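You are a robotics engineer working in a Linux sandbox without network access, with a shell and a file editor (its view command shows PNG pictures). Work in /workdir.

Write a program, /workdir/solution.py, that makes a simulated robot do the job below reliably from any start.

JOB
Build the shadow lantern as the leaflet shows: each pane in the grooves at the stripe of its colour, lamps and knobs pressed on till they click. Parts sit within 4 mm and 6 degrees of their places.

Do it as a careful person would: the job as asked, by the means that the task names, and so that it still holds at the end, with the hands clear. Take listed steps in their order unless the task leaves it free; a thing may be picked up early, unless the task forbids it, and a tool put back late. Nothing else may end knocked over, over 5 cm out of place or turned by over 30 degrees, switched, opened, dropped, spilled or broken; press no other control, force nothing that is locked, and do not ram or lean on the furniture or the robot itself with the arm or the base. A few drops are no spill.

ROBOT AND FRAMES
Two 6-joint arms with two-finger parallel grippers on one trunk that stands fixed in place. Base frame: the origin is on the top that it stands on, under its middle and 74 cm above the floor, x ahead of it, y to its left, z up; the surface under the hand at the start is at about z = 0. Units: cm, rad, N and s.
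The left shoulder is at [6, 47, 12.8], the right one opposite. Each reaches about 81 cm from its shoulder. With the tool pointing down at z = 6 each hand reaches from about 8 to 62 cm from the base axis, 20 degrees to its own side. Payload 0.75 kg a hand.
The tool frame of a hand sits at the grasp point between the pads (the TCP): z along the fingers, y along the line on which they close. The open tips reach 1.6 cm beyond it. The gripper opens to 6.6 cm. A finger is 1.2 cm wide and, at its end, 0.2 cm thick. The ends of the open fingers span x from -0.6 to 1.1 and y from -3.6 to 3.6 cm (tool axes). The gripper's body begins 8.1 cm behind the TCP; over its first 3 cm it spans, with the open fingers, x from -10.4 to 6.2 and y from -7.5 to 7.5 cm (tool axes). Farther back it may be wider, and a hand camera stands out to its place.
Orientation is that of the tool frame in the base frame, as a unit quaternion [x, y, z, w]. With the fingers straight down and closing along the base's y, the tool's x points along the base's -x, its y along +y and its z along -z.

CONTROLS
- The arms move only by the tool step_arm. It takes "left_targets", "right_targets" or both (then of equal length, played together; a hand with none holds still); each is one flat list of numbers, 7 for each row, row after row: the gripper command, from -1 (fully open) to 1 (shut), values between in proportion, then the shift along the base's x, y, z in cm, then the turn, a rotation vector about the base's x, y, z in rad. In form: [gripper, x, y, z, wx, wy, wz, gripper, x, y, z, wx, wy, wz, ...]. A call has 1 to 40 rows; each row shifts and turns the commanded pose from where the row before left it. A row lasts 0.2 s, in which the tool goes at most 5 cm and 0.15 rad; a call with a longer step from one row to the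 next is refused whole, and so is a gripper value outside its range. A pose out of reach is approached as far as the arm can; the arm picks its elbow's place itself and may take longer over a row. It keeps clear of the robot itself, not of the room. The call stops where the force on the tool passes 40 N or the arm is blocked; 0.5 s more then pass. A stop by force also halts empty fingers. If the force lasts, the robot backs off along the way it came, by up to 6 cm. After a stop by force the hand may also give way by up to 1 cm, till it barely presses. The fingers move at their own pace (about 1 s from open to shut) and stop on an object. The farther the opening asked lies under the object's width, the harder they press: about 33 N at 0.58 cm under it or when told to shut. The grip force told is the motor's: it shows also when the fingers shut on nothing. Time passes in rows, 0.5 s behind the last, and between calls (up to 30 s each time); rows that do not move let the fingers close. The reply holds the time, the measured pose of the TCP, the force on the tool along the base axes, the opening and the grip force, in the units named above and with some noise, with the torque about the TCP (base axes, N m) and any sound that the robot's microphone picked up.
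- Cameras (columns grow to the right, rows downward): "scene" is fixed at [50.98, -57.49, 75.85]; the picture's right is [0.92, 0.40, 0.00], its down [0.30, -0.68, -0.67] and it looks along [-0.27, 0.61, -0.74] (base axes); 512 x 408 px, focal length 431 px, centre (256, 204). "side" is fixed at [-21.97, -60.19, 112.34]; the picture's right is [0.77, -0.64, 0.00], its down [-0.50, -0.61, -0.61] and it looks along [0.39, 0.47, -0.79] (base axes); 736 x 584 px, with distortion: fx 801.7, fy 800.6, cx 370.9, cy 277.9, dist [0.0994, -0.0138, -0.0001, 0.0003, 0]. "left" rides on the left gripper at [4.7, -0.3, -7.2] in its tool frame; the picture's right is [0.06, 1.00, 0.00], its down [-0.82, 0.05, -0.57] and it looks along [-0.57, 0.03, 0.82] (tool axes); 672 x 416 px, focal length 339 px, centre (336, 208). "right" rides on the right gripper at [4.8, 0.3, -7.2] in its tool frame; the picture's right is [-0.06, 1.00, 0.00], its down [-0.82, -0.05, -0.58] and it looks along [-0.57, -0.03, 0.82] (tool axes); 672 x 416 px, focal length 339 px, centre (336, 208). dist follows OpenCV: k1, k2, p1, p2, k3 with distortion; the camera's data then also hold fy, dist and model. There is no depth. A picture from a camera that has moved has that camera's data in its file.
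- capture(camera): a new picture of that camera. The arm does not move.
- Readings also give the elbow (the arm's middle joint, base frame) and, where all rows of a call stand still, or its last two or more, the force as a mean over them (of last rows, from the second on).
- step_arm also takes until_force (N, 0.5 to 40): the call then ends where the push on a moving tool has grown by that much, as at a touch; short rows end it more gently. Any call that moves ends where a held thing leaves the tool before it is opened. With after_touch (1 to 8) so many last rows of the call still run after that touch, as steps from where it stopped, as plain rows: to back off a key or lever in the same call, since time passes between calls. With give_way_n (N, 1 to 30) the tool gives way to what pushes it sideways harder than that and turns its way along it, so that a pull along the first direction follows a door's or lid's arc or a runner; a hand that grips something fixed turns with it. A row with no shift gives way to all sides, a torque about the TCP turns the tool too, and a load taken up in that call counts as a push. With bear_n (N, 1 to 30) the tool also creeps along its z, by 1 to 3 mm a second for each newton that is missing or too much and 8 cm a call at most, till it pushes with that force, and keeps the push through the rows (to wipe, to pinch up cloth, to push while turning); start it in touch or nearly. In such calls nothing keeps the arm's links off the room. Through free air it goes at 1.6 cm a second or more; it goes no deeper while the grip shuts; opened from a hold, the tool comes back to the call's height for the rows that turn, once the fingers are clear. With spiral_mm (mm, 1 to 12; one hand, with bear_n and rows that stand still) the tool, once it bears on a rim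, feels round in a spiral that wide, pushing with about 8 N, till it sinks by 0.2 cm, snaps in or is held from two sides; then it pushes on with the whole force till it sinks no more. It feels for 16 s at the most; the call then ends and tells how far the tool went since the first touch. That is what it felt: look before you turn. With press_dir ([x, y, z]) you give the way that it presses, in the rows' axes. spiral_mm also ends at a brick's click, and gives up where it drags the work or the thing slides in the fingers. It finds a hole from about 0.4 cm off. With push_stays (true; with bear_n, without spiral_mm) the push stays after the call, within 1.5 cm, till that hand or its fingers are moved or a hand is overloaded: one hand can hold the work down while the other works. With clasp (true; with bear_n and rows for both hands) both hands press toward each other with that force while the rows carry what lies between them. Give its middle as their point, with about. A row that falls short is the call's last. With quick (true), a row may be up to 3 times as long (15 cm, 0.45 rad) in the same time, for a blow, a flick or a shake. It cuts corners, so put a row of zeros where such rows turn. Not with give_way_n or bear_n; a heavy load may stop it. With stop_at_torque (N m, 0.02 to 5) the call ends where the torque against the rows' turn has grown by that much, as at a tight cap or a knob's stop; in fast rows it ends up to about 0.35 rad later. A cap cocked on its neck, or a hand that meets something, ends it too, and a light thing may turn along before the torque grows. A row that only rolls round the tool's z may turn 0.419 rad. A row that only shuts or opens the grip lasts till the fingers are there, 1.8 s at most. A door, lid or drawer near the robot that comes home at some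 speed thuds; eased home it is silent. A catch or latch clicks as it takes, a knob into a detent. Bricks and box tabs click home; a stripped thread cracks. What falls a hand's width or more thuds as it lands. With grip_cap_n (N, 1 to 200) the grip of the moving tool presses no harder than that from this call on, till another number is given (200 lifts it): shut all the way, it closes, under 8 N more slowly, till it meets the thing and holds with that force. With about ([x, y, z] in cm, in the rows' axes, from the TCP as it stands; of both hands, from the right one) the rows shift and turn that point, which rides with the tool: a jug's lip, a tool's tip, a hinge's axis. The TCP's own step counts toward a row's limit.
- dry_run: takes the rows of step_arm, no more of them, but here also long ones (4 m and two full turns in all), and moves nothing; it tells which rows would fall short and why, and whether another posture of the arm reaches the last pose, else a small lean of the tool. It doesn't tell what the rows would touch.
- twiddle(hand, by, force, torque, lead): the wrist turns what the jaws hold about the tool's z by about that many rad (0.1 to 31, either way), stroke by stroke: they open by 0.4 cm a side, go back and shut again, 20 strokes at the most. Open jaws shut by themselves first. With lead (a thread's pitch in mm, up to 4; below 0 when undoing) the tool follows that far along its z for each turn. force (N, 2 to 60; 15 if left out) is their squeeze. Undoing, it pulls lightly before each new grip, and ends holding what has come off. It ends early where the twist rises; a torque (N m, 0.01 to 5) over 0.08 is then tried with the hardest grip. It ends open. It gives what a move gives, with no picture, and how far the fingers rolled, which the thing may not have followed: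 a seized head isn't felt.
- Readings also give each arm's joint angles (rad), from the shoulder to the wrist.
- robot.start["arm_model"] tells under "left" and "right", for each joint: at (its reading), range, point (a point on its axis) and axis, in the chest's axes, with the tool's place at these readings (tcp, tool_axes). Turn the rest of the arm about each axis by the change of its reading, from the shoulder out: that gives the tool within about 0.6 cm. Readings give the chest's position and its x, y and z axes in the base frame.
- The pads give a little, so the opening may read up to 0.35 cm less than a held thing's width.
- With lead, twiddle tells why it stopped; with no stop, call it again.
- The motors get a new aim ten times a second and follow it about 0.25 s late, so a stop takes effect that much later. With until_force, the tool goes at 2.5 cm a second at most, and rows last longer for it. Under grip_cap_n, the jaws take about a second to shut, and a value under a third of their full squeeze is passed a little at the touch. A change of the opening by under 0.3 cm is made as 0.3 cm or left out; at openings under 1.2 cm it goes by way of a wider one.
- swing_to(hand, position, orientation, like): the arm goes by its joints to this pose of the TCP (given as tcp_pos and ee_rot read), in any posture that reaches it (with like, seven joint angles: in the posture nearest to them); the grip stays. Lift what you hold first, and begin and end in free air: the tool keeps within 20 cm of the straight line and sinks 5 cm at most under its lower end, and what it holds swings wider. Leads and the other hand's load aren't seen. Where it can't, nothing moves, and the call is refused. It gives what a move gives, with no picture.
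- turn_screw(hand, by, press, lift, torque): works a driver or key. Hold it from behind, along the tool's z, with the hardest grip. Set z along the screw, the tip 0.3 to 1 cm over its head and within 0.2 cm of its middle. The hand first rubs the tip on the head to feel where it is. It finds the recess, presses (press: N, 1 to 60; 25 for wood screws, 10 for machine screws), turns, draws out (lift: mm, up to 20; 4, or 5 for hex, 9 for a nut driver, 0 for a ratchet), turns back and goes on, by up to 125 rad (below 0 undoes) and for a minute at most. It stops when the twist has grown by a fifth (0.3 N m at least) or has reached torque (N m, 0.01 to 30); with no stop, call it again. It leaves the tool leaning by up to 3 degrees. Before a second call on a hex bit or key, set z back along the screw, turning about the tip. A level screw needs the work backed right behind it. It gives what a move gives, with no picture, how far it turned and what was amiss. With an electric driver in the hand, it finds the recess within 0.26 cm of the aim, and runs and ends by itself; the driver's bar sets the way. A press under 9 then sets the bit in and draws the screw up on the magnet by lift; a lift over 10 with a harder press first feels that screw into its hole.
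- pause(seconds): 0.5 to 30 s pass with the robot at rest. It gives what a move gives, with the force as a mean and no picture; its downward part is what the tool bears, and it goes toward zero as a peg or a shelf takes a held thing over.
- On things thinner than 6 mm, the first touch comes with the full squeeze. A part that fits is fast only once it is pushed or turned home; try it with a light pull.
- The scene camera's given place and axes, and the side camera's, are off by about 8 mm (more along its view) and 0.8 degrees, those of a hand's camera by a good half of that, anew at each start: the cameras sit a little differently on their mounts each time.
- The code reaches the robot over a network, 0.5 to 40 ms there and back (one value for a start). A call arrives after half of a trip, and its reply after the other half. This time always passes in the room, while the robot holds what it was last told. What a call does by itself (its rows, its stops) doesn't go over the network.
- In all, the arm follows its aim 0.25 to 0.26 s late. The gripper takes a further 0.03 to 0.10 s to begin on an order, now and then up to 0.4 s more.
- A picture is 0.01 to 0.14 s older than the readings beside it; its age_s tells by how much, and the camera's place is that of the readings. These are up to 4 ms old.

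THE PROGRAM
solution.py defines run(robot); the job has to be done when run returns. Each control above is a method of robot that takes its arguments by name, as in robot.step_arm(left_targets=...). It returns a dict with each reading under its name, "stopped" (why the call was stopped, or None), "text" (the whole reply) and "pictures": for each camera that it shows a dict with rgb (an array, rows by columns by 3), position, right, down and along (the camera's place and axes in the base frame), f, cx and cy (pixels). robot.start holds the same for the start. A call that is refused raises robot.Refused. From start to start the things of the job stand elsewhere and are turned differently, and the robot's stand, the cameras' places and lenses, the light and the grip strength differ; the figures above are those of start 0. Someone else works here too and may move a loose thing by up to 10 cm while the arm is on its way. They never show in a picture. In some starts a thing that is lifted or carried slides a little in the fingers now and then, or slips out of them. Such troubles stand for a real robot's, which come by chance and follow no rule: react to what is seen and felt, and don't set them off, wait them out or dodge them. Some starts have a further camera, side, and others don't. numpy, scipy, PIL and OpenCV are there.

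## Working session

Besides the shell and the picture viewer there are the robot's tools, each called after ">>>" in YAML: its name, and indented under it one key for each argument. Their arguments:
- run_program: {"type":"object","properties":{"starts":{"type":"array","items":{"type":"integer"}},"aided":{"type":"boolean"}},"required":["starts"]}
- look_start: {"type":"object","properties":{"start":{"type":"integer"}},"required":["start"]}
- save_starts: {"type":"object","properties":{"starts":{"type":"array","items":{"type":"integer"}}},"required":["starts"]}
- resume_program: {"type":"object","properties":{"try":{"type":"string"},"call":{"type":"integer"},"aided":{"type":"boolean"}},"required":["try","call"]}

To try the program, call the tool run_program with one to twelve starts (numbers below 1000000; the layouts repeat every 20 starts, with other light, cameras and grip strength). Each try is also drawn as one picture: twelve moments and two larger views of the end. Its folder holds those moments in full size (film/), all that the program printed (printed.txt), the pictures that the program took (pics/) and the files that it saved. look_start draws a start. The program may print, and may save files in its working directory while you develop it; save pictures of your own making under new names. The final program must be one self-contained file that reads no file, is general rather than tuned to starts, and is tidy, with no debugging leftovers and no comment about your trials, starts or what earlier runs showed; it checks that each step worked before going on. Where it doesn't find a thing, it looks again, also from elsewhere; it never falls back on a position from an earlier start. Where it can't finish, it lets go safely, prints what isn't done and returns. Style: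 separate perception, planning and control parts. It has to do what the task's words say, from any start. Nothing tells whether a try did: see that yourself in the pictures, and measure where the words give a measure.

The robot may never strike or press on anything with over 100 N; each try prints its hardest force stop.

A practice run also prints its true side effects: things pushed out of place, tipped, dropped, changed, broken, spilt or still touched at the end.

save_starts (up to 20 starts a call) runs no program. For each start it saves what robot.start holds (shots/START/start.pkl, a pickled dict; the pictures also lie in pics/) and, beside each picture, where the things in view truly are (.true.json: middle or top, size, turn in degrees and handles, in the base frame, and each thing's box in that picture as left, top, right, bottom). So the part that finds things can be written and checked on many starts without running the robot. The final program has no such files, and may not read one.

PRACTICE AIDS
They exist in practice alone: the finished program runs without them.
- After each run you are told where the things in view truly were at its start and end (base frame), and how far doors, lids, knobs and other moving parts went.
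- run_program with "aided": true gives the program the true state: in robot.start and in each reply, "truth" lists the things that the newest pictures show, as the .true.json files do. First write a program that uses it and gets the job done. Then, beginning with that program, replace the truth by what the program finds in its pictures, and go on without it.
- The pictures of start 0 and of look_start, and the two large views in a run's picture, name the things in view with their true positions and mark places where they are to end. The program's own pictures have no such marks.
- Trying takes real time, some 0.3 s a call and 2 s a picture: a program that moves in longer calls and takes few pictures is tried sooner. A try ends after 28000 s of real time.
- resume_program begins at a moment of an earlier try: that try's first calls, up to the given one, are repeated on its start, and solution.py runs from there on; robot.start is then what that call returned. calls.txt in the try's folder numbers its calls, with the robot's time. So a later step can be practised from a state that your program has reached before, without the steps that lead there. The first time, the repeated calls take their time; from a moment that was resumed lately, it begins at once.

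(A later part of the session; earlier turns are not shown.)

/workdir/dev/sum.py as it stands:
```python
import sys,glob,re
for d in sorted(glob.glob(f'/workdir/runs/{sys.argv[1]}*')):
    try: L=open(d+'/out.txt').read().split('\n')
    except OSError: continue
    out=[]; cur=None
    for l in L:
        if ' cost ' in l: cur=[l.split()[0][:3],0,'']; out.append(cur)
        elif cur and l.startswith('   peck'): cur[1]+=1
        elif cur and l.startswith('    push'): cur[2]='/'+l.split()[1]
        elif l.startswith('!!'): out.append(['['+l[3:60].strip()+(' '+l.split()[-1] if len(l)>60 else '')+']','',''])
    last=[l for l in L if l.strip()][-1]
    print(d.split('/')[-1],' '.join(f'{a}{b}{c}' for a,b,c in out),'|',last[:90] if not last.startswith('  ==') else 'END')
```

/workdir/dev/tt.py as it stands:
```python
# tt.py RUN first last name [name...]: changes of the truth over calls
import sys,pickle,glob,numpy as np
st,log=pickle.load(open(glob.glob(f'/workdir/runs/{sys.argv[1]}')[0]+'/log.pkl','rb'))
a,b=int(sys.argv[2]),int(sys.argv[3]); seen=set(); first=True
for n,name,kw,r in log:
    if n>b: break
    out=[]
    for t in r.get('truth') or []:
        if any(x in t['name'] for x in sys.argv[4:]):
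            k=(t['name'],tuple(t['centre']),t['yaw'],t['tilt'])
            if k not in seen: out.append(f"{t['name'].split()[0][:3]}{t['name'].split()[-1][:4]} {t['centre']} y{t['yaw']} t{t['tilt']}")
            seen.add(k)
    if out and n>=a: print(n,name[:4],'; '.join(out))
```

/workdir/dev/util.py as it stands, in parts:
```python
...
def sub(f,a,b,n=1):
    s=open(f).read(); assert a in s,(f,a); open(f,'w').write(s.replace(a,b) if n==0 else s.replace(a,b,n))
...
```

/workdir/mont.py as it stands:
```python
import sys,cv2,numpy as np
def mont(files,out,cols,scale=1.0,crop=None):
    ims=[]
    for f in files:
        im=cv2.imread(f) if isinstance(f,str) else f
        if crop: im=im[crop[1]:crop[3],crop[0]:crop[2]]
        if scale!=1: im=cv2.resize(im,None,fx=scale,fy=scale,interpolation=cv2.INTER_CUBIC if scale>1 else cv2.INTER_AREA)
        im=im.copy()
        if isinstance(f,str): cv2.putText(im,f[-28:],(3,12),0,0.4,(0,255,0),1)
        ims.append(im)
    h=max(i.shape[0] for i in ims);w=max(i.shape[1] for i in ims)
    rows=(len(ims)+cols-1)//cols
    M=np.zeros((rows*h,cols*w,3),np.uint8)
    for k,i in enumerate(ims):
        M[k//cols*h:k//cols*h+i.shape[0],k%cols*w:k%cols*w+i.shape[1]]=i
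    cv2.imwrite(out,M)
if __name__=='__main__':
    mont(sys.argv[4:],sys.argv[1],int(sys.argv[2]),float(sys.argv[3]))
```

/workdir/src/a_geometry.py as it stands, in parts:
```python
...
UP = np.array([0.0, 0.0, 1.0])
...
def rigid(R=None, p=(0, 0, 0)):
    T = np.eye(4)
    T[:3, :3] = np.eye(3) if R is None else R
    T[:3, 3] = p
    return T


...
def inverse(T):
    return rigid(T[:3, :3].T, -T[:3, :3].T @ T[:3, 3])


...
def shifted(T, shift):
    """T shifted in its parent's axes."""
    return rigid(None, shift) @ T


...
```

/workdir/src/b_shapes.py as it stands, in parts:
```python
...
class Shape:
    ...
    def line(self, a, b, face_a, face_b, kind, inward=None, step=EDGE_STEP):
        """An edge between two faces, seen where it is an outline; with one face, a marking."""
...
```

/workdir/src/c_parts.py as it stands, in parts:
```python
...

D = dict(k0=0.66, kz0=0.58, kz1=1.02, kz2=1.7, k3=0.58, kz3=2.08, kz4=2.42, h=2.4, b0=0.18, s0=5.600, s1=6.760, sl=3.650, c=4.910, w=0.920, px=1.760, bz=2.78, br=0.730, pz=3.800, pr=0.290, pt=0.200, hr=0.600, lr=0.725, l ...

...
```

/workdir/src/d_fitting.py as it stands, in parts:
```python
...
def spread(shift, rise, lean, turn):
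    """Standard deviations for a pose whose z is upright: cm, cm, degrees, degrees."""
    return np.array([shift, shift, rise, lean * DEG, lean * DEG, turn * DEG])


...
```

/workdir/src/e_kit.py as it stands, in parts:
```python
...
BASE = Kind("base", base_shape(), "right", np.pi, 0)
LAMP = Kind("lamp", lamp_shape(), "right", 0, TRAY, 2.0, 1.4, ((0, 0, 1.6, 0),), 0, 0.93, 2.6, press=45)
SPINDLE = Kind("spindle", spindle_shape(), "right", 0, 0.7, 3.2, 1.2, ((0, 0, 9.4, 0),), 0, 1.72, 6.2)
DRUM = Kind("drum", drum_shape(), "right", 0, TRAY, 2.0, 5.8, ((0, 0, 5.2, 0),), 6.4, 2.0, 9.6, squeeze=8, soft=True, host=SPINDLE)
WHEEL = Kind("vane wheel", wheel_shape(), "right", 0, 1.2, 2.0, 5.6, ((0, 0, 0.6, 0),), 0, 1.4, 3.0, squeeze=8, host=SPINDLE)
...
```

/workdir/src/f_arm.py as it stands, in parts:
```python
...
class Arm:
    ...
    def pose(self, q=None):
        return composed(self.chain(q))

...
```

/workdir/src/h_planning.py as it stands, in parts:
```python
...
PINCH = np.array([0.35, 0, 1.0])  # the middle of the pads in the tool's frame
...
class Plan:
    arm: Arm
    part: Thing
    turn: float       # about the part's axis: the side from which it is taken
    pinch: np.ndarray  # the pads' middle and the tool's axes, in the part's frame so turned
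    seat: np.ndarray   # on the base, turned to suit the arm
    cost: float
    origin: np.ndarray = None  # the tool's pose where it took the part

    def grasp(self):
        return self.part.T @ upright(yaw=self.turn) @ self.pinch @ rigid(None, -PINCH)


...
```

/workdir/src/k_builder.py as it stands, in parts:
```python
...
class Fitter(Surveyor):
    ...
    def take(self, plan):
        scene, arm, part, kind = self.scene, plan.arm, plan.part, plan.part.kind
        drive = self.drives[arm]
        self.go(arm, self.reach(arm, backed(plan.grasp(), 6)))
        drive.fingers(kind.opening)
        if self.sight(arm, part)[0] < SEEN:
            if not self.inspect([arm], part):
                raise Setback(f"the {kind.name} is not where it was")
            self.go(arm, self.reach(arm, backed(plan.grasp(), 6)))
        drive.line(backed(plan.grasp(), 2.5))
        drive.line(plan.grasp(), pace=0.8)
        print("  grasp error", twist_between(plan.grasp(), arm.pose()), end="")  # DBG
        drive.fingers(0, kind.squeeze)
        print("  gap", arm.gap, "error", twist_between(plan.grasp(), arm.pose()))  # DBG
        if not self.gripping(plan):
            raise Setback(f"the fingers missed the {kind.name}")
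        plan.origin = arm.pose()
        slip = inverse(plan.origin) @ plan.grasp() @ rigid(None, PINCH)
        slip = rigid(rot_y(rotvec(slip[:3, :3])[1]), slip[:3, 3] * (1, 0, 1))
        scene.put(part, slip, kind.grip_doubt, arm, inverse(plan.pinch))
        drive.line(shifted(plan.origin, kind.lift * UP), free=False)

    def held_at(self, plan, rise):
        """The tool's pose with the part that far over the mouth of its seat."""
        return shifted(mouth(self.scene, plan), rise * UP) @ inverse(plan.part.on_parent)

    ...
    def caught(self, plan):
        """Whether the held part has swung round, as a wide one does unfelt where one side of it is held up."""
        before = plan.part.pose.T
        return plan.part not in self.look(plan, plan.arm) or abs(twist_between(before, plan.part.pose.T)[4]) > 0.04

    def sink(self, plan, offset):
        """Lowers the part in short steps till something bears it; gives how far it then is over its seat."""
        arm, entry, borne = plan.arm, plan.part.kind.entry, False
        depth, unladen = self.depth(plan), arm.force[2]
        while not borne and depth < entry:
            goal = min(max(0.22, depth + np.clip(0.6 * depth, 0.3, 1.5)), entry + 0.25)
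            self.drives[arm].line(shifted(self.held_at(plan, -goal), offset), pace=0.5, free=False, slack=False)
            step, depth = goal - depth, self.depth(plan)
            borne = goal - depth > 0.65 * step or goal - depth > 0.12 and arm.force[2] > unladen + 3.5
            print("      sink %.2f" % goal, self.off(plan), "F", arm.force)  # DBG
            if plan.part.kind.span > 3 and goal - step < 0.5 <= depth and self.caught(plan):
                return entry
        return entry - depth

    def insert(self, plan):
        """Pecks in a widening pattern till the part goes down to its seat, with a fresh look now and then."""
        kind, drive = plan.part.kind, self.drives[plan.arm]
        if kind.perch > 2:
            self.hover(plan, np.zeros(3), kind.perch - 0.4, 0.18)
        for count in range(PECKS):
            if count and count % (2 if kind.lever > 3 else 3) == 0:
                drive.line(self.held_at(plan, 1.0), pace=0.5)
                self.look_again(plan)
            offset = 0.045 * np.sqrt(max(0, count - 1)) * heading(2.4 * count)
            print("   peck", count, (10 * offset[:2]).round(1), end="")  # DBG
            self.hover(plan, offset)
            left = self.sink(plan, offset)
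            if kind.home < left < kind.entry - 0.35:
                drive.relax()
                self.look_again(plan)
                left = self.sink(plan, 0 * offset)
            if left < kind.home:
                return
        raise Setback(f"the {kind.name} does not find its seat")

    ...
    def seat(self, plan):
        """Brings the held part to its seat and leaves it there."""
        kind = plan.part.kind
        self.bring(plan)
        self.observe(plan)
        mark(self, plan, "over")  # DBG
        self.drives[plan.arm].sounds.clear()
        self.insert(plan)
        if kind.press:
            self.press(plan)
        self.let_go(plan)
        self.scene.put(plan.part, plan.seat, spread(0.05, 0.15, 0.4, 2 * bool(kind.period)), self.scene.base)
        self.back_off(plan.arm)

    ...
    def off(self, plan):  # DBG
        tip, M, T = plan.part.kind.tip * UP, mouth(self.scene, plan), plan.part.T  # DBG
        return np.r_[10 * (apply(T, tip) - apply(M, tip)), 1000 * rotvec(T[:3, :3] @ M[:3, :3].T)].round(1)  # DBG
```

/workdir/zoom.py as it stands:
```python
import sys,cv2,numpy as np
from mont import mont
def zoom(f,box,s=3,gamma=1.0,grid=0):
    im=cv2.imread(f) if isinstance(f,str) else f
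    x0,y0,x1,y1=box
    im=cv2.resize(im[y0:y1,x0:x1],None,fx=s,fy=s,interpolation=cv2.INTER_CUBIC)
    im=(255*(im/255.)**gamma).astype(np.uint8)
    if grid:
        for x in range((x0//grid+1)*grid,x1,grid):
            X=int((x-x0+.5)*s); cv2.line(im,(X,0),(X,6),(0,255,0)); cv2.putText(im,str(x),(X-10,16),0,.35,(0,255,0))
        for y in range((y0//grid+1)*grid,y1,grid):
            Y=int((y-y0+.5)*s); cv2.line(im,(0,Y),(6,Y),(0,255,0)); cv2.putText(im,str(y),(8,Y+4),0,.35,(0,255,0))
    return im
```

```bash
cd /workdir; cat src/l_job.py; cat dev/build.py dev/harness.py dev/x_exp.py
```

```text
# ======================================================================================
# The job: the leaflet's steps, and what to do after a setback
# ======================================================================================

ATTEMPTS = 6


class Builder(Fitter):

    def __init__(self, robot):
        super().__init__(robot)
        self.plan, self.seated = None, []

    def agenda(self):
        """The seats in the leaflet's order; within a step, the far ones first."""
        base = self.scene.base.T
        return [task for step in LEAFLET for task in
                sorted(step, key=lambda task: -np.linalg.norm((base @ task[1])[:3, 3] - SHOULDERS[task[0].hand]))]

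    def install(self, kind, seat):
        scene = self.scene
        if not (self.plan and self.plan.part.held):
            self.plan = None
            self.plan = plan_move(scene, [t for t in scene.things if t.kind is kind and t not in self.seated], seat)
            print(kind.name, self.plan.arm.hand, "tilt %.0f cost %.1f" % (np.degrees(np.arccos(-self.plan.pinch[2, 2])), self.plan.cost), seat[:3, 3])  # DBG
            self.make_room(self.plan)
            self.take(self.plan)
        self.seat(self.plan)
        self.confirm(self.plan)
        self.seated.append(self.plan.part)
        self.plan = None

    def rise(self, plan):
        """Draws the working hand out of whatever it is at, with the part if it still holds that."""
        scene, arm, part = self.scene, plan.arm, plan.part
        self.drives[arm].relax()
        if part.held and not self.gripping(plan):
            scene.put(part, upright(*part.middle[:2]), spread(0.1, 0.1, 1, 1))
        if part.held:
            rise = part.kind.clear - part.kind.entry + self.depth(plan) - 0.4
            near = np.linalg.norm((part.T - mouth(scene, plan))[:2, 3]) < 3
            self.drives[arm].line(shifted(arm.pose(), (max(rise, 0.5) if near else 0.5) * UP), pace=0.7, free=False)
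        elif Space(scene, arm).clearance(arm.q) < ROOM:
            self.drives[arm].fingers(max(arm.gap, part.kind.release))
            self.back_off(arm)

    def track_down(self, thing, arms):
        """Makes sure where a thing is, at its known place or elsewhere."""
        if not self.inspect(arms[:1], thing) and not self.seek(thing, arms):
            raise Setback(f"the {thing.kind.name} is nowhere to be seen")

    def regroup(self, kind):
        """After a setback: draws the arms back and makes sure of the base and of the part."""
        scene, plan = self.scene, self.plan
        if plan:
            self.rise(plan)
        free = [arm for arm in self.nearer_first(scene.base) if not scene.on(arm)]
        for arm in sorted(self.drives, key=lambda arm: plan is not None and arm is plan.arm):
            self.rest(arm)
        for arm in free:
            self.drives[arm].fingers(OPEN)
        self.track_down(scene.base, free)
        self.rest(free[0])
        if plan and plan.part.held:
            scene.belief.loosen(plan.part.pose, SLIDE)
            self.look(plan, plan.arm, [plan.part])
            return
        parts = [plan.part] if plan else [t for t in scene.things if t.kind is kind and t not in self.seated]
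        for thing in [part.parent for part in parts if part.parent not in (None, scene.base)][:1] + parts:
            arms = self.nearer_first(thing)
            self.track_down(thing, arms)
            self.rest(arms[0])

    def complete(self, kind, seat):
        for attempt in range(ATTEMPTS):
            try:
                if attempt:
                    self.regroup(kind)
                return self.install(kind, seat)
            except Setback as setback:
                print(f"Setback: {setback}.")
                print("!!", setback, "call", self.scene.robot.n)  # DBG
        raise Setback(f"the {kind.name} could not be seated")

    def put_back(self, plan):
        """Sets the held part down where it was taken."""
        arm, drive = plan.arm, self.drives[plan.arm]
        self.rise(plan)
        if plan.part.held:
            self.go(arm, self.reach(arm, shifted(plan.origin, (plan.part.kind.lift + 1) * UP)))
            for rise in np.arange(plan.part.kind.lift, -0.6, -0.3):
                goal = shifted(plan.origin, rise * UP)
                drive.line(goal, pace=0.5, free=False, slack=False)
                if arm.pose()[2, 3] > goal[2, 3] + 0.3:
                    break
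            self.let_go(plan)
            self.scene.put(plan.part, plan.part.T, spread(0.1, 0.1, 1, 1))
            self.back_off(arm)

    def stand_down(self):
        """Lets go of what is still held and takes the hands clear."""
        steps = [partial(self.put_back, self.plan)] if self.plan else []
        for step in steps + [partial(self.rest, arm) for arm in [*self.drives] * 2]:
            try:
                step()
            except Setback as setback:
                print(f"Setback: {setback}.")

    def build(self):
        try:
            self.survey()
            for kind, seat in self.agenda():
                self.complete(kind, seat)
        except Setback as setback:
            left = [kind.name for step in LEAFLET for kind, _ in step]
            for part in self.seated:
                left.remove(part.kind.name)
            print(f"Not finished: {setback}. Still to be seated: {', '.join(left)}.")
        else:
            print("The lantern is built.")
        self.stand_down()


def run(robot):
    Builder(robot).build()
import sys,glob
s=''.join(open(f).read() for f in sorted(glob.glob('/workdir/src/*.py')))
for x in sys.argv[1:]: s+='\n\n'+open(f'/workdir/dev/{x}.py').read()
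open('/workdir/solution.py','w').write(s); compile(s,'solution.py','exec'); print(len(s.splitlines()),'lines')
# ---- development harness (appended to the program for practice runs only)
import pickle as _pk, time as _time, traceback as _tb, sys as _sys, io as _io, os as _os
np.set_printoptions(linewidth=200, suppress=True, precision=3)
class Logged:
    def __init__(s, robot):
        s.r=robot; s.start=robot.start; s.Refused=robot.Refused; s.log=[]; s.n=0; s.first=0; s.clock=0; s.truth={}; s.note(robot.start)
    def note(s,rep):
        for t in rep.get('truth') or []: pass
        if rep.get('truth'): s.truth=rep['truth']
    def __getattr__(s,name):
        f=getattr(s.r,name)
        def call(**kw):
            rep=f(**kw); s.n+=1; s.note(rep); s.last=rep; s.clock=rep.get('clock',s.clock)
            r=dict(rep); r['pictures']={c:{k:v for k,v in p.items() if k!='rgb'} for c,p in (rep.get('pictures') or {}).items()}
            s.log.append((s.n,name,kw,r)); return rep
        return call
    def save(s):
        st=dict(s.start); st['pictures']={c:{k:v for k,v in p.items() if k!='rgb'} for c,p in (st.get('pictures') or {}).items()}
        _pk.dump((st,s.log),open('log.pkl','wb'))
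def _consts():
    return {n:v for n,v in globals().items() if isinstance(v,(Kind,Stand,Shape,type)) and not n.startswith('_')}
def dump_state(obj,robot,name):
    ids={id(v):n for n,v in _consts().items() if not isinstance(v,type) or v.__module__==Kind.__module__}
    class P(_pk.Pickler):
        def persistent_id(s,o):
            return 'robot' if o is robot else ids.get(id(o))
    with open(name,'wb') as f: P(f).dump(obj)
def load_state(name,robot):
    class U(_pk.Unpickler):
        def persistent_load(s,n): return robot if n=='robot' else globals()[n]
    return U(open(name,'rb')).load()
def extra(rep):
    import re
    return [l for l in rep['text'].split('\n') if not re.match(r'(left|right)(_| joints allow)|clock|chest',l)]
def tr(robot,name,at=None):
    c=[t for t in robot.truth if name in t['name']]
    if at is not None: c=sorted(c,key=lambda t:np.linalg.norm(np.array(t['centre'])-at))[:1]
    return [(t['centre'],t['foot_top_z'],t['yaw'],t['tilt']) for t in c]
def experiment(body):
    def run(robot):
        robot=Logged(robot); t=_time.time(); so=_sys.stdout; _sys.stdout=open('out.txt','w',buffering=1)
        try: body(robot)
        except Exception: print(_tb.format_exc())
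        _sys.stdout=so; print('time',_time.time()-t); robot.save()
    return run
def mark(job,plan,what):
    robot=job.scene.robot; part=plan.part; n=robot.n+robot.first
    print('  ==',what,'call',n,'clock',robot.clock,'true',tr(robot,part.kind.name.split()[-1],part.middle),'mine',part.middle,'base',[b[::2] for b in tr(robot,'base')],job.scene.base.T[:3,3],'drag',(1e3*job.drives[plan.arm].drag).round())
    dump_state((job,plan),robot,f's{n}.pkl')
def resumed(robot,run,call):
    robot.first=call; r=load_state(f'/workdir/runs/{run}/s{call}.pkl',robot); r[0].__class__=Builder; return r
def remaining(job):
    sc=job.scene
    return [(k,s) for k,s in job.agenda() if not any(t.kind is k and np.linalg.norm((t.on_parent-s)[:3,3])<1.5 for t in sc.on(sc.base))]
@experiment
def run(robot):
    print(_os.getcwd()); Builder(robot).build()
```

```bash
cd /workdir; export OMP_NUM_THREADS=1 OPENBLAS_NUM_THREADS=1; python3 dev/sum.py 029; cat dev/part.sh; bash dev/part.sh 029_start303 4 70 220
```

```text
029_start300 lam1/30 lam1/20 spi1 dru1 van2 pos1 pos1 pos5 pos1 red1 yel1 yel1 red1 top1 kno1/20 kno1/30 kno1/15 kno1/20 | The lantern is built.
029_start303 lam5/30 lam1/25 spi3 dru16 [the drum does not find its seat call 224] [a pose is beyond the right arm's reach call 234] [a pose is beyond the right arm's reach call 243] [a pose is beyond the right arm's reach call 253] [a pose is beyond the right arm's reach call 262] [a pose is beyond the right arm's reach call 271] | Not finished: the drum could not be seated. Still to be seated: drum, vane wheel, post, po
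029_start315 lam1/20 lam3/15 spi1 dru2 van1 pos2 pos1 pos2 pos1 yel1 red1 red1 yel1 top2 kno1/30 kno1/20 kno1/25 kno1/20 | The lantern is built.
029_start321 lam1/30 lam2/25 spi3 dru2 van2 pos2 pos1 pos1 pos1 red1 yel3 yel1 red1 top0 [the left arm was stopped (stopped in row 6 (left hand): t 513] top1 kno1/30 kno1/35 kno1/30 kno1/35 | The lantern is built.
#!/bin/bash
# part.sh RUN k [count] [width]: the log of the k-th part
awk -v k=$2 -v n=${3:-1} '/ cost /{c++} c>=k && c<k+n' runs/$1/out.txt | sed -E 's/ +/ /g; s/\[ /[/g; s/ \]/]/g; s/( jump [0-9.-]+ [0-9.-]+)+//; s/\.0\]/]/g; s/\], \[/|/g' | cut -c1-${4:-200}
drum right tilt 15 cost 0.2 [0. 0. 5.08]
 spot right drum [[0.97, 189]] [32.739 -30.763 3.91]
 grasp error [0.075 0.017 0.019 0. 0.004 0.] gap 5.45 error [0.009 -0.007 -0.04 0.001 0. 0.]
 spot left base [[0.96, 309|0.84, 51|0.84, 22|0.85, 22]] [36.031 -0.302 1.82]
 look right [[0.95, 241|1.0, 105|0.0, 0]] doubt 0.077 grip [-0.047 -0.007 0.073 -0.002 0.005 0.001] off [5.7 5.4 68.9 -7.5 6.6 -11.5]
 look right [[0.97, 240|1.0, 191|0.0, 0]] doubt 0.049 grip [-0.047 -0.007 0.074 -0.001 0.005 0.002] off [-1.1 -3.8 12.4 2.4 -3.3 0.4]
 look left [[0.97, 160|0.99, 142|0.91, 11]] doubt 0.050 grip [-0.047 -0.008 0.071 -0.001 0.005 0.002] off [-1.9 -3.1 13.3 1.9 -2. 1.7]
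 == over call 169 clock 371.6 true [([35.9, -1.3, 11.8|8.3, 15.3], -70.0, 0)] mine [35.864 -0.692 11.738] base [([36.0, -0.8, 1.9], 0.0)] [36.035 -0.299 -0.175] drag [2. 13. 1. 2. 2. 3.]
 peck 0 [0. 0.] hover [-1.2 -1.5 -0.5] hover [0.4 -0.2 0.3]
 sink 0.22 [1.2 1.4 1.2 10.4 -7.7 -0.7] F [0.8 2.2 7.1]
 peck 1 [-0. 0.] hover [0.2 0.6 -0.2]
 sink 0.22 [0.8 1.8 1.1 8.4 -3.2 -0.7] F [0.9 2.5 6.]
 peck 2 [0. -0.4] hover [-0.2 0.5 0.3]
 sink 0.22 [0.2 0.4 0.9 5.8 -2.3 -0.5] F [0. 0. 5.7]
 look right [[0.97, 242|1.0, 193|0.0, 0]] doubt 0.084 grip [-0.09 -0.011 -0.094 -0.006 -0.036 0.004] off [0.4 -2. 10.7 35.8 -14.6 -1.1]
 look left [[0.96, 161|0.99, 142|1.0, 7]] doubt 0.081 grip [-0.09 -0.009 -0.096 -0.006 -0.036 0.003] off [0.4 -2.1 10.7 35.7 -15.3 -0.8]
 peck 3 [0.4 0.5] hover [0.6 -1.2 -0.5] hover [-0.1 0.9 -0.2]
 sink 0.22 [0.5 1.2 1.9 2.5 -1. -1.5] F [1. 1.8 1.3]
 peck 4 [-0.8 -0.1] hover [1. 1.4 -0.9] hover [0.7 0.3 -0.9]
 sink 0.22 [0.1 0.4 2.5 8.3 -6.8 0.8] F [3. 4.8 6.7]
 peck 5 [0.8 -0.5] hover [-0.8 0.3 -0.9]
 sink 0.22 [0.7 0.3 2.7 5.3 -2.6 1.7] F [0.7 -0.4 5.1]
 look right [[0.93, 242|1.0, 204|0.0, 0]] doubt 0.109 grip [-0.089 -0.01 -0.114 -0.007 -0.048 0.003] off [1.3 -1.9 10.4 9.2 -5.7 -6.7]
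 look left [[0.96, 166|0.99, 143|0.89, 9]] doubt 0.104 grip [-0.088 -0.009 -0.118 -0.007 -0.048 0.003] off [1.5 -1.9 10.4 9.5 -5.8 -6.1]
 peck 6 [-0.3 1.] hover [-0.8 -0. 0.]
 sink 0.22 [-1.3 1.1 -1.3 -2.1 2. -0.5] F [0.2 -0.1 1.5]
 sink 0.43 [-1. 1.4 -2.2 -0.2 1.1 -0.7] F [1.3 2.2 1.9]
 peck 7 [-0.5 -1.] hover [-0.5 1.1 -0.7] hover [-0.4 -0.6 -0.1]
 sink 0.22 [0.1 0. 1.5 6.5 -4.9 2.2] F [2.2 2.8 7.1]
 peck 8 [1.1 0.4] hover [-0.8 -0.4 -1.6] hover [-0.5 -0.1 -1.7]
 sink 0.22 [1.9 1.6 1.6 8.8 -5.2 1.3] F [2.5 5.1 5.6]
 look right [[0.93, 241|0.99, 206|0.0, 0]] doubt 0.129 grip [-0.102 -0.014 -0.215 -0.005 -0.077 -0.002] off [1.1 -1.6 12.4 28.4 -18.5 7.]
 look left [[0.98, 159|0.99, 143|1.0, 10]] doubt 0.123 grip [-0.101 -0.012 -0.22 -0.006 -0.077 -0.004] off [1.3 -1.5 12.4 28.4 -18.7 8.3]
 peck 9 [-1.2 0.5] hover [0.6 -1.1 0.1] hover [1. 0.2 0.4]
 sink 0.22 [-0.7 2. 2.4 9.5 -9.2 -1.] F [3.1 4.4 7.6]
 peck 10 [0.6 -1.2] hover [0.2 -0.1 0.7]
 sink 0.22 [1.4 0.1 1.9 7.7 -7.8 0.2] F [1.3 3.4 8.2]
 peck 11 [0.4 1.4] hover [1.1 -0.1 1.2] hover [-0.5 -0.2 0.5]
 sink 0.22 [0.7 2.6 -0.9 6.4 -4.2 -0.8] F [0. -0.2 5.9]
 look right [[0.93, 238|1.0, 222|0.0, 0]] doubt 0.142 grip [-0.109 -0.002 -0.541 0.002 -0.182 -0.001] off [-0.5 -2.6 11.8 84.5 -57.5 -3.3]
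 look left [[0.98, 160|1.0, 141|1.0, 8]] doubt 0.137 grip [-0.109 -0.001 -0.544 0.002 -0.182 -0.001] off [-0.4 -2.6 11.9 84.7 -57.7 -3.2]
 peck 12 [-1.3 -0.7] hover [0.4 0.3 -0.1]
 sink 0.22 [-0.6 -0.1 2.6 3.8 -2.9 -0.9] F [2.5 4.6 5.]
 peck 13 [1.5 -0.3] hover [0.4 0.1 -1.4]
 sink 0.22 [2.1 -0.1 2.2 3.2 -0.6 -0.9] F [3.9 6.9 3.6]
 peck 14 [-0.9 1.3] hover [-0.2 -0.3 0.2]
 sink 0.22 [-0.7 2.1 2.1 7.2 -5.3 4.1] F [3.2 5.2 6.1]
 look right [[0.94, 235|1.0, 243|0.0, 0]] doubt 0.155 grip [-0.09 -0.003 -0.577 0.003 -0.206 0.002] off [1.4 -2.1 10.7 17.2 -12.5 -3.6]
 look left [[0.97, 154|1.0, 145|1.0, 8]] doubt 0.149 grip [-0.088 -0.002 -0.583 0.003 -0.207 0.002] off [1.5 -2.1 10.8 17.5 -12.7 -3.6]
 peck 15 [-0.2 -1.7] hover [-0.5 0.4 1.8]
 sink 0.22 [-0.5 -0.2 0. 6.9 -3.2 1.8] F [1.8 3.5 7.2]
Setback: the drum does not find its seat.
!! the drum does not find its seat call 224
 spot left base [[0.97, 515|0.96, 81|0.86, 36|0.86, 35]] [36.051 -0.314 1.863]
 look right [[0.92, 195]] doubt 0.720 grip [-0.024 -0.005 -0.816 -0. -0.292 0.003] off [-131.8 -217.4 131.6 457.5 -280.3 -44.2]
 spot left base [[0.96, 307|0.92, 49|0.98, 21|0.88, 22]] [36.098 -0.339 1.853]
Setback: a pose is beyond the right arm's reach.
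!! a pose is beyond the right arm's reach call 234
 spot left base [[0.98, 513|0.95, 81|0.87, 37|0.93, 36]] [36.046 -0.301 1.881]
 look right [[0.91, 194]] doubt 0.708 grip [-0.027 -0.006 -0.814 -0.001 -0.294 0.003] off [-130.5 -215.8 121.2 437.3 -264.7 -40.]
 spot left base [[0.98, 310|0.82, 51|0.8, 21|0.85, 23]] [36.085 -0.338 1.867]
Setback: a pose is beyond the right arm's reach.
!! a pose is beyond the right arm's reach call 243
 spot left base [[0.97, 509|0.93, 81|0.85, 36|0.73, 35]] [36.022 -0.305 1.875]
 look right [[0.91, 195]] doubt 0.707 grip [-0.028 -0.003 -0.812 -0.004 -0.294 0.005] off [-130.2 -216.1 125.4 447. -272.4 -48.5]
 spot left base [[0.96, 309|0.92, 50|0.94, 21|0.8, 22]] [36.063 -0.291 1.841]
Setback: a pose is beyond the right arm's reach.
!! a pose is beyond the right arm's reach call 253
 spot left base [[0.97, 510|0.94, 81|0.89, 37|0.84, 35]] [36.048 -0.308 1.859]
 look right [[0.89, 194]] doubt 0.703 grip [-0.029 -0.003 -0.81 -0.004 -0.295 0.007] off [-130.6 -214.8 122.7 439.7 -268.5 -44.4]
 spot left base [[0.96, 309|0.87, 49|0.9, 21|0.87, 22]] [36.03 -0.299 1.826]
Setback: a pose is beyond the right arm's reach.
!! a pose is beyond the right arm's reach call 262
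 spot left base [[0.97, 508|0.93, 81|0.78, 37|0.85, 36]] [36.058 -0.327 1.858]
 look right [[0.88, 195]] doubt 0.704 grip [-0.028 -0.002 -0.811 -0.004 -0.294 0.009] off [-130.9 -215.5 125.4 455.9 -272.1 -48.3]
 spot left base [[0.96, 307|0.86, 51|0.91, 22|0.83, 22]] [36.07 -0.308 1.838]
Setback: a pose is beyond the right arm's reach.
!! a pose is beyond the right arm's reach call 271
Not finished: the drum could not be seated. Still to be seated: drum, vane wheel, post, post, post, post, yellow pane, red pane, yellow pane, red pane, top frame, knob, knob, knob, knob.
```

```bash
cd /workdir; cat dev/t2.py dev/sum.py dev/util.py; ls runs/029_start303 | head; ls runs/029_start303/pics | wc -l; df -h /workdir | tail -1; nproc; free -g
```

```text
from util import *; load_all(globals())
import time
r=Replay(sys.argv[1]); t=time.time()
job=Surveyor(r)
try: job.survey()
except Exception as e: import traceback; traceback.print_exc()
for th in job.scene.things: print(th.kind.name, th.middle.round(2), round(np.degrees(yaw_of(th.T)),1))
print(time.time()-t)
import sys,glob,re
for d in sorted(glob.glob(f'/workdir/runs/{sys.argv[1]}*')):
    try: L=open(d+'/out.txt').read().split('\n')
    except OSError: continue
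    out=[]; cur=None
    for l in L:
        if ' cost ' in l: cur=[l.split()[0][:3],0,'']; out.append(cur)
        elif cur and l.startswith('   peck'): cur[1]+=1
        elif cur and l.startswith('    push'): cur[2]='/'+l.split()[1]
        elif l.startswith('!!'): out.append(['['+l[3:60].strip()+(' '+l.split()[-1] if len(l)>60 else '')+']','',''])
    last=[l for l in L if l.strip()][-1]
    print(d.split('/')[-1],' '.join(f'{a}{b}{c}' for a,b,c in out),'|',last[:90] if not last.startswith('  ==') else 'END')
import sys,glob,json,pickle,re,os
import numpy as np, cv2
np.set_printoptions(linewidth=200,suppress=True,precision=3)
sys.path[:0]=['/workdir/dev','/workdir']
from mont import mont
from zoom import zoom
def load_src(g,upto='z'):
    for f in sorted(glob.glob('/workdir/src/*.py')):
        if os.path.basename(f)[0]<=upto: exec(compile(open(f).read(),f,'exec'),g)
def picfile(f):
    j=json.load(open(f[:-4]+'.json')); j['rgb']=cv2.imread(f)[...,::-1]; return j
def camT(p):
    R=np.array([p['right'],p['down'],p['along']]).T; u,_,v=np.linalg.svd(R); T=np.eye(4); T[:3,:3]=u@v; T[:3,3]=p['position']; return T
def sub(f,a,b,n=1):
    s=open(f).read(); assert a in s,(f,a); open(f,'w').write(s.replace(a,b) if n==0 else s.replace(a,b,n))
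def overlay(shot,fit,s=2,box=None,gamma=.7,hull=False):
    im=cv2.resize(shot.rgb[...,::-1].astype(np.uint8),None,fx=s,fy=s,interpolation=cv2.INTER_CUBIC); im=(255*(im/255.)**gamma).astype(np.uint8)
    for c in (fit.contours if hasattr(fit,'contours') else fit):
        if c.shot is not shot: continue
        T=shot.placed[c.item]; px=shot.pixels(c.points@T[:3,:3].T+T[:3,3])
        for u,h in zip(px,c.hits()):
            cv2.circle(im,(int((u[0]+.5)*s*8-4),int((u[1]+.5)*s*8-4)),7,(0,255,0) if h>.3 else (255,0,255),-1,cv2.LINE_AA,3)
    if box is not None: im=im[max(0,int(box[1]*s)):int(box[3]*s),max(0,int(box[0]*s)):int(box[2]*s)]
    return im
class Replay:
    """serves a logged try: exact=True call by call, else the readings just before each next picture"""
    Refused=Exception
    def __init__(s,run,exact=False,first=0):
        s.dir=glob.glob(f'/workdir/runs/{run}')[0]; s.start,s.log=pickle.load(open(s.dir+'/log.pkl','rb')); s.k=first; s.exact=exact
        s.files=sorted(f for f in glob.glob(s.dir+'/pics/*.png') if not os.path.basename(f).startswith('000_'))
        caps=[i for i,e in enumerate(s.log) if e[1]=='capture']; s.file=dict(zip(caps,s.files[len(s.files)-len(caps):])); s.truth=s.start.get('truth')
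    def nextcap(s):
        while s.log[s.k][1]!='capture': s.k+=1
    def step_arm(s,**kw):
        if s.exact: s.k+=1; return s.log[s.k-1][3]
        j=s.k
        while j<len(s.log) and s.log[j][1]!='capture': j+=1
        while s.log[j-1][1]=='capture': j-=1
        return s.log[j-1][3]
    def capture(s,camera):
        s.nextcap(); rep=s.log[s.k][3]; assert camera in rep['pictures'],('camera differs',s.k)
        p=dict(rep['pictures'][camera]); p['rgb']=cv2.imread(s.file[s.k])[...,::-1]; s.k+=1; s.lastfile=s.file[s.k-1]
        return dict(rep,pictures={camera:p})
def load_all(g):
    load_src(g); exec(compile(open('/workdir/dev/harness.py').read(),'harness','exec'),g)
def plot(panels,out='v/a.png',cols=3,W=440,H=340):
    """panels: list of (title,[(x,y,line),...])"""
    ims=[]; C=[(0,0,220),(220,0,0),(0,150,0),(0,150,220),(200,0,200),(0,0,0),(150,150,0)]
    for title,series in panels:
        im=np.full((H,W,3),255,np.uint8); X=np.concatenate([np.ravel(s[0]) for s in series]); Y=np.concatenate([np.ravel(s[1]) for s in series])
        lo=np.array([X.min(),Y.min()],float); hi=np.array([X.max(),Y.max()],float); m=(hi-lo)*.04+1e-9; lo-=m; hi+=m
        f=lambda x,y:(int(40+(x-lo[0])/(hi[0]-lo[0])*(W-45)),int(H-20-(y-lo[1])/(hi[1]-lo[1])*(H-35)))
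        for k in (0,1):
            st=10**np.floor(np.log10((hi[k]-lo[k])/2.5)); st*=1 if (hi[k]-lo[k])/st<10 else 2 if (hi[k]-lo[k])/st<18 else 5
            for v in np.arange(np.ceil(lo[k]/st),hi[k]/st)*st:
                a,b=(f(v,lo[1]),f(v,hi[1])) if k==0 else (f(lo[0],v),f(hi[0],v)); cv2.line(im,a,b,(225,225,225))
                cv2.putText(im,'%g'%round(v,6),(a[0]-10,H-5) if k==0 else (0,a[1]+4),0,.38,(0,0,0))
        for s,c in zip(series,C*9):
            P=[f(x,y) for x,y in zip(np.ravel(s[0]),np.ravel(s[1]))]
            for p in P: cv2.circle(im,p,2,c,-1)
            if len(s)>2 and s[2]:
                for p,q in zip(P,P[1:]): cv2.line(im,p,q,c,1,cv2.LINE_AA)
        cv2.putText(im,title,(45,12),0,.45,(0,0,0)); ims.append(im)
    mont(ims,out,cols)
def fused(rep,h,g):
    T=g['read_pose'](rep,h); j=np.delete(rep[h+'_joint angles'],2)*((-1,1,1,-1,1,-1) if h=='left' else 1); F=g['forward'](h,j); J=g['jacobian'](h,j,F[:3,3])
    w=np.array([100]*3+[1000]*3); r=np.r_[T[:3,3]-F[:3,3],g['rotvec'](T[:3,:3]@F[:3,:3].T)]
    A=J*w[:,None]; return j+np.linalg.solve(A.T@A+np.eye(6)/.00055**2,A.T@(r*w))
calls.txt
film
film.png
log.pkl
out.txt
pics
printed.txt
s110.pkl
s131.pkl
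s154.pkl
152
/dev/vda        252G  2.5G   79G   3% /
2
               total        used        free      shared  buff/cache   available
Mem:               3           0           3           0           0           3
Swap:              0           0           0
```

```bash
cd /workdir; for d in runs/027_* runs/029_*; do echo $d $(bash dev/part.sh $(basename $d) 3 1 200 | grep confirm | cut -c1-100); done; for d in runs/029_start300 runs/029_start315 runs/029_start321 runs/027_start303; do bash dev/part.sh $(basename $d) 4 1 150 | grep -v "spot\|grasp"; done
```

```text
runs/027_start300 confirm 0.89 145 [-0.015 0.013 -0.051 -0.002 -0.004 0.]
runs/027_start303 confirm 0.94 216 [0. -0.006 0.026 0. 0. 0.]
runs/027_start306 confirm 0.92 171 [-0.033 0.005 -0.057 0.004 0.005 -0.]
runs/027_start309 confirm 0.94 155 [-0.023 0.005 -0.012 -0.005 -0. -0.]
runs/027_start312 confirm 0.89 155 [-0.003 -0.025 -0.061 -0.001 -0.003 0.]
runs/027_start315 confirm 0.92 144 [-0.005 0.032 -0.014 -0.002 0.002 0.]
runs/029_start300 confirm [0.91 145.] [0.005 0.014 -0.04 -0.007 -0.001 -0.]
runs/029_start303 confirm [0.91 213.] [-0.035 -0.03 -0.049 0.001 -0.004 0.]
runs/029_start315 confirm [0.92 139.] [-0.007 0.019 0.06 0.001 0. -0.]
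runs/029_start321 confirm [0.96 164.] [0.004 -0.008 -0.027 -0. 0.001 0.]
drum right tilt 5 cost 0.0 [0. 0. 5.08]
 look right [[0.92, 176|1.0, 127|0.0, 0]] doubt 0.075 grip [-0.107 -0.019 0.235 0.001 0.004 -0.001] off [-2.5 4.8 71. -13.7 3.2 0.5]
 look right [[0.94, 189|1.0, 167|0.0, 0]] doubt 0.048 grip [-0.108 -0.021 0.243 0.002 0.005 -0.002] off [-1.5 -0.8 8.7 -1.2 2.4 -2.1]
 look left [[0.96, 165|0.93, 124|1.0, 14]] doubt 0.064 grip [0.005 -0.012 0.132 0.001 -0.003 -0.003] off [-1.4 -1. 9.7 6.4 -1.8 -1.4]
 look left [[0.98, 161|1.0, 90|0.0, 0]] doubt 0.052 grip [-0. -0.012 0.118 -0. -0. -0.002] off [-1.5 -1.3 10.6 6.8 1.5 -3.]
 == over call 141 clock 337.3 true [([30.9, -4.5, 11.6|8.1, 15.1], -60.0, 0)] mine [30.718 -4.592 11.522] base [([31.1, -4.5, 1.9], 171.0)] [30.937 -4
 peck 0 [0. 0.] hover [0.3 1.1 4.] hover [-0.1 0.3 1.3]
 sink 0.22 [-0.7 -1. -3.5 1.9 0.4 -1.9] F [0.8 0.4 0.7]
 sink 0.65 [-0.4 -1.2 -7.6 -6.2 2.9 -1.2] F [-2.4 -4.2 -0.8]
 sink 1.21 [-0.2 -0.7 -13.7 -6.8 3.5 -1.3] F [-0.5 0.3 0.5]
 sink 2.19 [0.5 -0.1 -21.4 2. -2. -0.9] F [0.7 2.3 5.5]
 confirm [0.95 269.] [-0.032 0.05 -0.012 0. -0.002 -0.]
 == done call 153 clock 352.8 true [([31.1, -4.5, 8.5|5.0, 12], -59.0, 0)] mine [30.92 -4.453 8.45] base [([31.1, -4.5, 1.9], 171.0)] [30.965 -4.46 -0
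drum right tilt 0 cost 0.0 [0. 0. 5.08]
 look right [[0.97, 181|1.0, 161|0.0, 0]] doubt 0.083 grip [-0.083 -0.005 0.116 -0.003 -0.001 -0.] off [2.3 8.1 71.4 -10.9 6.7 -6.2]
 look right [[0.93, 181|1.0, 196|0.0, 0]] doubt 0.055 grip [-0.083 -0.005 0.116 -0.003 -0.001 -0.] off [-1. -0.5 13.1 7.9 -1.8 1.3]
 look left [[0.98, 133|0.93, 132|1.0, 13]] doubt 0.058 grip [-0.083 -0.004 0.115 -0.003 -0.001 -0.] off [-1.2 -1.9 13.4 6. -0.5 3.1]
 == over call 148 clock 349.7 true [([19.1, -4.9, 11.9|8.4, 15.5], -46.0, 1)] mine [18.772 -4.885 11.786] base [([19.3, -4.8, 1.9], -96.0)] [18.897 -4
 peck 0 [0. 0.] hover [-1.4 -1.1 -1.3] hover [-0.8 0.2 -0.2]
 sink 0.22 [0.1 1.2 1.8 10.4 -3.6 -1.4] F [0.4 0. 8.1]
 peck 1 [-0. 0.] hover [-0.9 -0.2 -1.5] hover [0.2 0.7 1.6]
 sink 0.22 [-0.3 0.5 -2.7 0. -0.4 -1.] F [0.9 0.3 1.1]
 sink 0.57 [-0. 0.5 -3.7 0.4 -0.7 -1.3] F [0.5 1.5 0.3]
 look right [[0.93, 184|1.0, 200|0.0, 0]] doubt 0.080 grip [-0.089 -0.001 0.07 0.002 0.002 -0.] off [-0.6 1. -3.5 -8.7 -2.9 -2.3]
 look left [[0.94, 138|0.91, 94|0.0, 0]] doubt 0.080 grip [-0.087 -0. 0.063 0.002 0.002 -0.] off [-0.5 1.1 -3.5 -8.7 -2.5 -2.4]
 sink 0.65 [0. 0.5 -4.5 -3. -3.4 0.6] F [1. 5.7 0.5]
 sink 0.75 [-0.3 0.2 -7.2 -2. -3.8 1.] F [0.5 3.3 1.]
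 sink 1.16 [-0.9 -0.3 -11. -0.2 -0.7 0.3] F [0.6 1.2 1.5]
 sink 1.77 [-0.9 -0.6 -16.2 1.1 -1. 3.] F [-0.3 1.4 1.2]
 sink 2.25 [-0.3 -0.5 -20.8 0.6 -0.8 3.7] F [-0.7 0.8 3.9]
 confirm [0.96 279.] [0.006 0.018 -0.101 0.002 0.008 -0.]
 == done call 169 clock 377.2 true [([19.3, -4.8, 8.5|5.0, 12], -46.0, 0)] mine [18.838 -4.647 8.359] base [([19.3, -4.8, 1.9], -96.0)] [18.848 -4.663
drum right tilt 0 cost 0.0 [0. 0. 5.08]
 look right [[0.96, 184|1.0, 155|0.0, 0]] doubt 0.083 grip [-0.215 -0.007 0.19 -0.001 0.001 -0.] off [5.2 5.8 71.5 -11.4 4.3 -10.1]
 look right [[0.94, 184|1.0, 180|0.0, 0]] doubt 0.053 grip [-0.215 -0.007 0.19 -0.001 0.001 -0.001] off [0.3 -0.6 8.4 -1.3 2.3 3.4]
 look left [[0.96, 156|0.99, 136|0.84, 19]] doubt 0.056 grip [-0.214 -0.007 0.187 -0.001 0.001 -0.] off [-0.8 -0.5 9.2 -1.6 -0.3 4.3]
 == over call 153 clock 355.2 true [([19.8, -4.8, 11.5|8.0, 15], -33.0, 0)] mine [19.164 -4.409 11.374] base [([19.8, -4.7, 1.9], -4.0)] [19.215 -4.38
 peck 0 [0. 0.] hover [-1.5 -2. -1.3] hover [-0.4 0.6 2.4]
 sink 0.22 [-0.8 0.1 -0.3 8.5 -1.9 0.9] F [0.7 1. 1.8]
 sink 0.33 [-1.1 -0.5 -2.1 1.1 0.7 1.] F [-0.5 -4.1 -1.3]
 sink 0.51 [-0.6 0.2 -2.8 3.4 -0.6 0.9] F [-0.4 1. 1.1]
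 peck 1 [-0. 0.] hover [-0.6 0.5 2.3] hover [-0.5 0.3 0.8]
 sink 0.22 [-0.7 0.1 -0.9 4. -0.5 1.9] F [-0.5 0.3 1.5]
 sink 0.39 [-0.8 0.1 -3.5 3. -0.2 2.] F [0.4 1.6 2.4]
 sink 0.65 [-0.9 -0.8 -6.4 1.4 0.4 1.8] F [1. -0.7 1.5]
 sink 1.03 [-0.8 -0.7 -8.4 3.9 -0.5 1.7] F [-0.2 0.5 1.7]
 sink 1.34 [-0.9 -0.3 -12. 4.8 -0.7 2.] F [-0.7 0.4 0.7]
 sink 1.92 [-0.9 -1.1 -17.7 4.8 -0.8 1.7] F [0.2 1.4 0.9]
 sink 2.25 [-0.9 -1.1 -21.1 -2.3 1.9 1.4] F [-1.1 -4.1 0.5]
 confirm [0.98 324.] [-0.055 -0.021 -0.049 -0.001 0.003 -0.]
 == done call 173 clock 382.9 true [([19.8, -4.8, 8.5|5.0, 12], -34.0, 0)] mine [19.257 -4.438 8.409] base [([19.8, -4.7, 1.9], -4.0)] [19.236 -4.385 
drum right tilt 20 cost 0.2 [0. 0. 5.08]
 look right [[0.92, 244|1.0, 60|0.0, 0]] doubt 0.078 grip [-0.213 0.222 0.072 -0.005 0.001 0.004] off [2.2 5. 70.5 -7.3 12.7 -4.2]
 look right [[0.97, 244|0.99, 163|0.0, 0]] doubt 0.049 grip [-0.213 0.224 0.072 -0.005 0.001 0.005] off [-1.8 -2.5 9. -0.2 2. 4.2]
 look left [[0.97, 163|1.0, 145|1.0, 9]] doubt 0.050 grip [-0.213 0.223 0.069 -0.004 0.001 0.006] off [-2.5 -1.1 9.6 2.4 2. 4.1]
 == over call 276 clock 564.7 true [([35.9, -1.0, 11.5|7.9, 15], -71.0, 0)] mine [35.579 -0.112 11.42] base [([36.0, -0.8, 1.9], 0.0)] [35.829 0.006 -
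 peck 0 [0. 0.] hover [-0.2 0.2 0.3]
 sink 0.22 [-0.7 -0.5 -2.4 -1.7 -0.2 -1.8] F [0. 0.3 1.4]
 sink 0.54 [-0.6 -0.7 -5.4 -1. -1.4 -2.] F [0.1 0.3 1.6]
 sink 0.87 [-0.3 -0.3 -8.5 -1. -1.4 -2.2] F [0.1 0.9 1.3]
 sink 1.35 [-0.3 -0.2 -13.9 -1.3 -2.2 -1.5] F [-0.4 -0.4 0.9]
 sink 2.23 [-1.1 0.4 -19.9 3.8 -2.5 6.3] F [0.6 1.1 6.2]
 confirm 0.95 355 [-0.045 -0.008 -0.033 0. 0.002 -0.]
 == done call 288 clock 580.3 true [([36.0, -0.8, 8.5|5.0, 12], -71.0, 0)] mine [35.79 -0.124 8.428] base [([36.0, -0.8, 1.9], 0.0)] [35.802 -0.074 -0
```

```bash
cd /workdir; cat > /tmp/e.py <<'EOF'
import sys; sys.path.insert(0,'dev')
from util import sub
sub('src/c_parts.py','lr=0.725, lz=1.24, lb=0.69, lz2=2.47, lr3=0.45, lz3=2.76','lr=0.725, lz=1.34, lb=0.69, lz2=2.55, lr3=0.57, lz3=2.76')
sub('src/e_kit.py','0, 0.93, 2.6, press=45)','0, 1.0, 2.6, press=45)')
sub('src/e_kit.py','6.4, 2.0, 9.6, squeeze=8','6.4, 2.18, 9.6, squeeze=8')
f='src/k_builder.py'
sub(f,'''        arm, entry, borne = plan.arm, plan.part.kind.entry, False
        depth, unladen = self.depth(plan), arm.force[2]
        while not borne and depth < entry:
            goal = min(max(0.22, depth + np.clip(0.6 * depth, 0.3, 1.5)), entry + 0.25)
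            self.drives[arm].line(shifted(self.held_at(plan, -goal), offset), pace=0.5, free=False, slack=False)
            step, depth = goal - depth, self.depth(plan)
            borne = goal - depth > 0.65 * step or goal - depth > 0.12 and arm.force[2] > unladen + 3.5
            print("      sink %.2f" % goal, self.off(plan), "F", arm.force)  # DBG
            if plan.part.kind.span > 3 and goal - step < 0.5 <= depth and self.caught(plan):
                return entry
''','''        arm, entry, borne = plan.arm, plan.part.kind.entry, False
        unladen, depth = arm.force[2], self.depth(plan)
        goal = depth
        while not borne and depth < entry:
            goal = max(0.22, goal + 0.15, min(depth + np.clip(0.6 * depth, 0.3, 1.5), entry + 0.25))
            self.drives[arm].line(shifted(self.held_at(plan, -goal), offset), pace=0.5, free=False, slack=False)
            before, depth = depth, self.depth(plan)
            borne = goal - depth > (0.12 if arm.force[2] > unladen + 3.5 else max(0.35, 0.65 * (goal - before)))
            print("      sink %.2f" % goal, self.off(plan), "F %.1f" % (arm.force[2] - unladen))  # DBG
            if plan.part.kind.span > 3 and before < 0.5 <= depth and self.caught(plan):
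                return entry
''')
sub(f,'offset = 0.045 * np.sqrt','offset = 0.06 * np.sqrt')
sub(f,'spread(0.05, 0.15, 0.4, 2 * bool(kind.period)), self.scene.base)','spread(0.04, 0.15, 0.2, 2 * bool(kind.period)), self.scene.base)')
sub(f,'''        plan.origin = arm.pose()
        slip = inverse(plan.origin) @ plan.grasp() @ rigid(None, PINCH)
''','''        plan.origin, tool = part.T, arm.pose()
        slip = inverse(tool) @ plan.grasp() @ rigid(None, PINCH)
''')
sub(f,'drive.line(shifted(plan.origin, kind.lift * UP), free=False)','drive.line(shifted(tool, kind.lift * UP), free=False)')
sub('src/h_planning.py',"origin: np.ndarray = None  # the tool's pose where it took the part","origin: np.ndarray = None  # the part's pose when it was taken")
EOF
python3 /tmp/e.py; bash dev/part.sh 029_start321 14 1 220
```

```text
top frame left tilt 5 cost 1.8 [0. 0. 13.47]
 spot left top frame [[0.98, 244]] [23.866 13.255 1.621]
 grasp error [0.075 -0.021 -0.046 -0. 0.001 0.004] gap 2.07 error [0.082 -0.008 -0.066 0.002 -0.001 0.]
 text ['stopped in row 6 (left hand): the held thing left the tool; the commanded pose is now the measured one']
Setback: the left arm was stopped (stopped in row 6 (left hand): the held thing left the tool; the commanded pose is now the measured one).
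!! the left arm was stopped (stopped in row 6 (left hand): the held thing left the tool; the commanded pose is now the measured one) call 513
 spot right base [[1.0, 158|1.0, 48|0.43, 15|0.94, 147|0.87, 48|1.0, 4|1.0, 23|0.89, 90|0.0, 0|0.0, 0|0.72, 80|0.93, 45|0.88, 45|0.92, 125]] [19.085 -4.602 1.913]
 spot left top frame [[0.79, 266]] [23.787 12.978 0.823]
```

```bash
cd /workdir; head -3 runs/029_start321/out.txt | cut -c1-200; cat runs/029_start321/printed.txt | head; python3 dev/tt.py 029_start321 505 530 frame | head -20; sed -n 510,516p runs/029_start321/calls.txt | cut -c1-200
```

```text
/workdir/runs/029_start321
right fingers [ 1. 94.] [-0.088 -0.102 -0.34   0.003 -0.002 -0.007]
    base [19.5 -4.1] 0.5 1.0 422
time 1997.3307723999023
513 step lanfram [24.5, 12.9, 1.6] y-90.0 t0
510 1030.8 s step_arm
511 1032.9 s step_arm
512 1034.1 s step_arm
513 1035.6 s step_arm
514 1037.1 s step_arm
515 1038.5 s step_arm
516 1041.7 s step_arm
```

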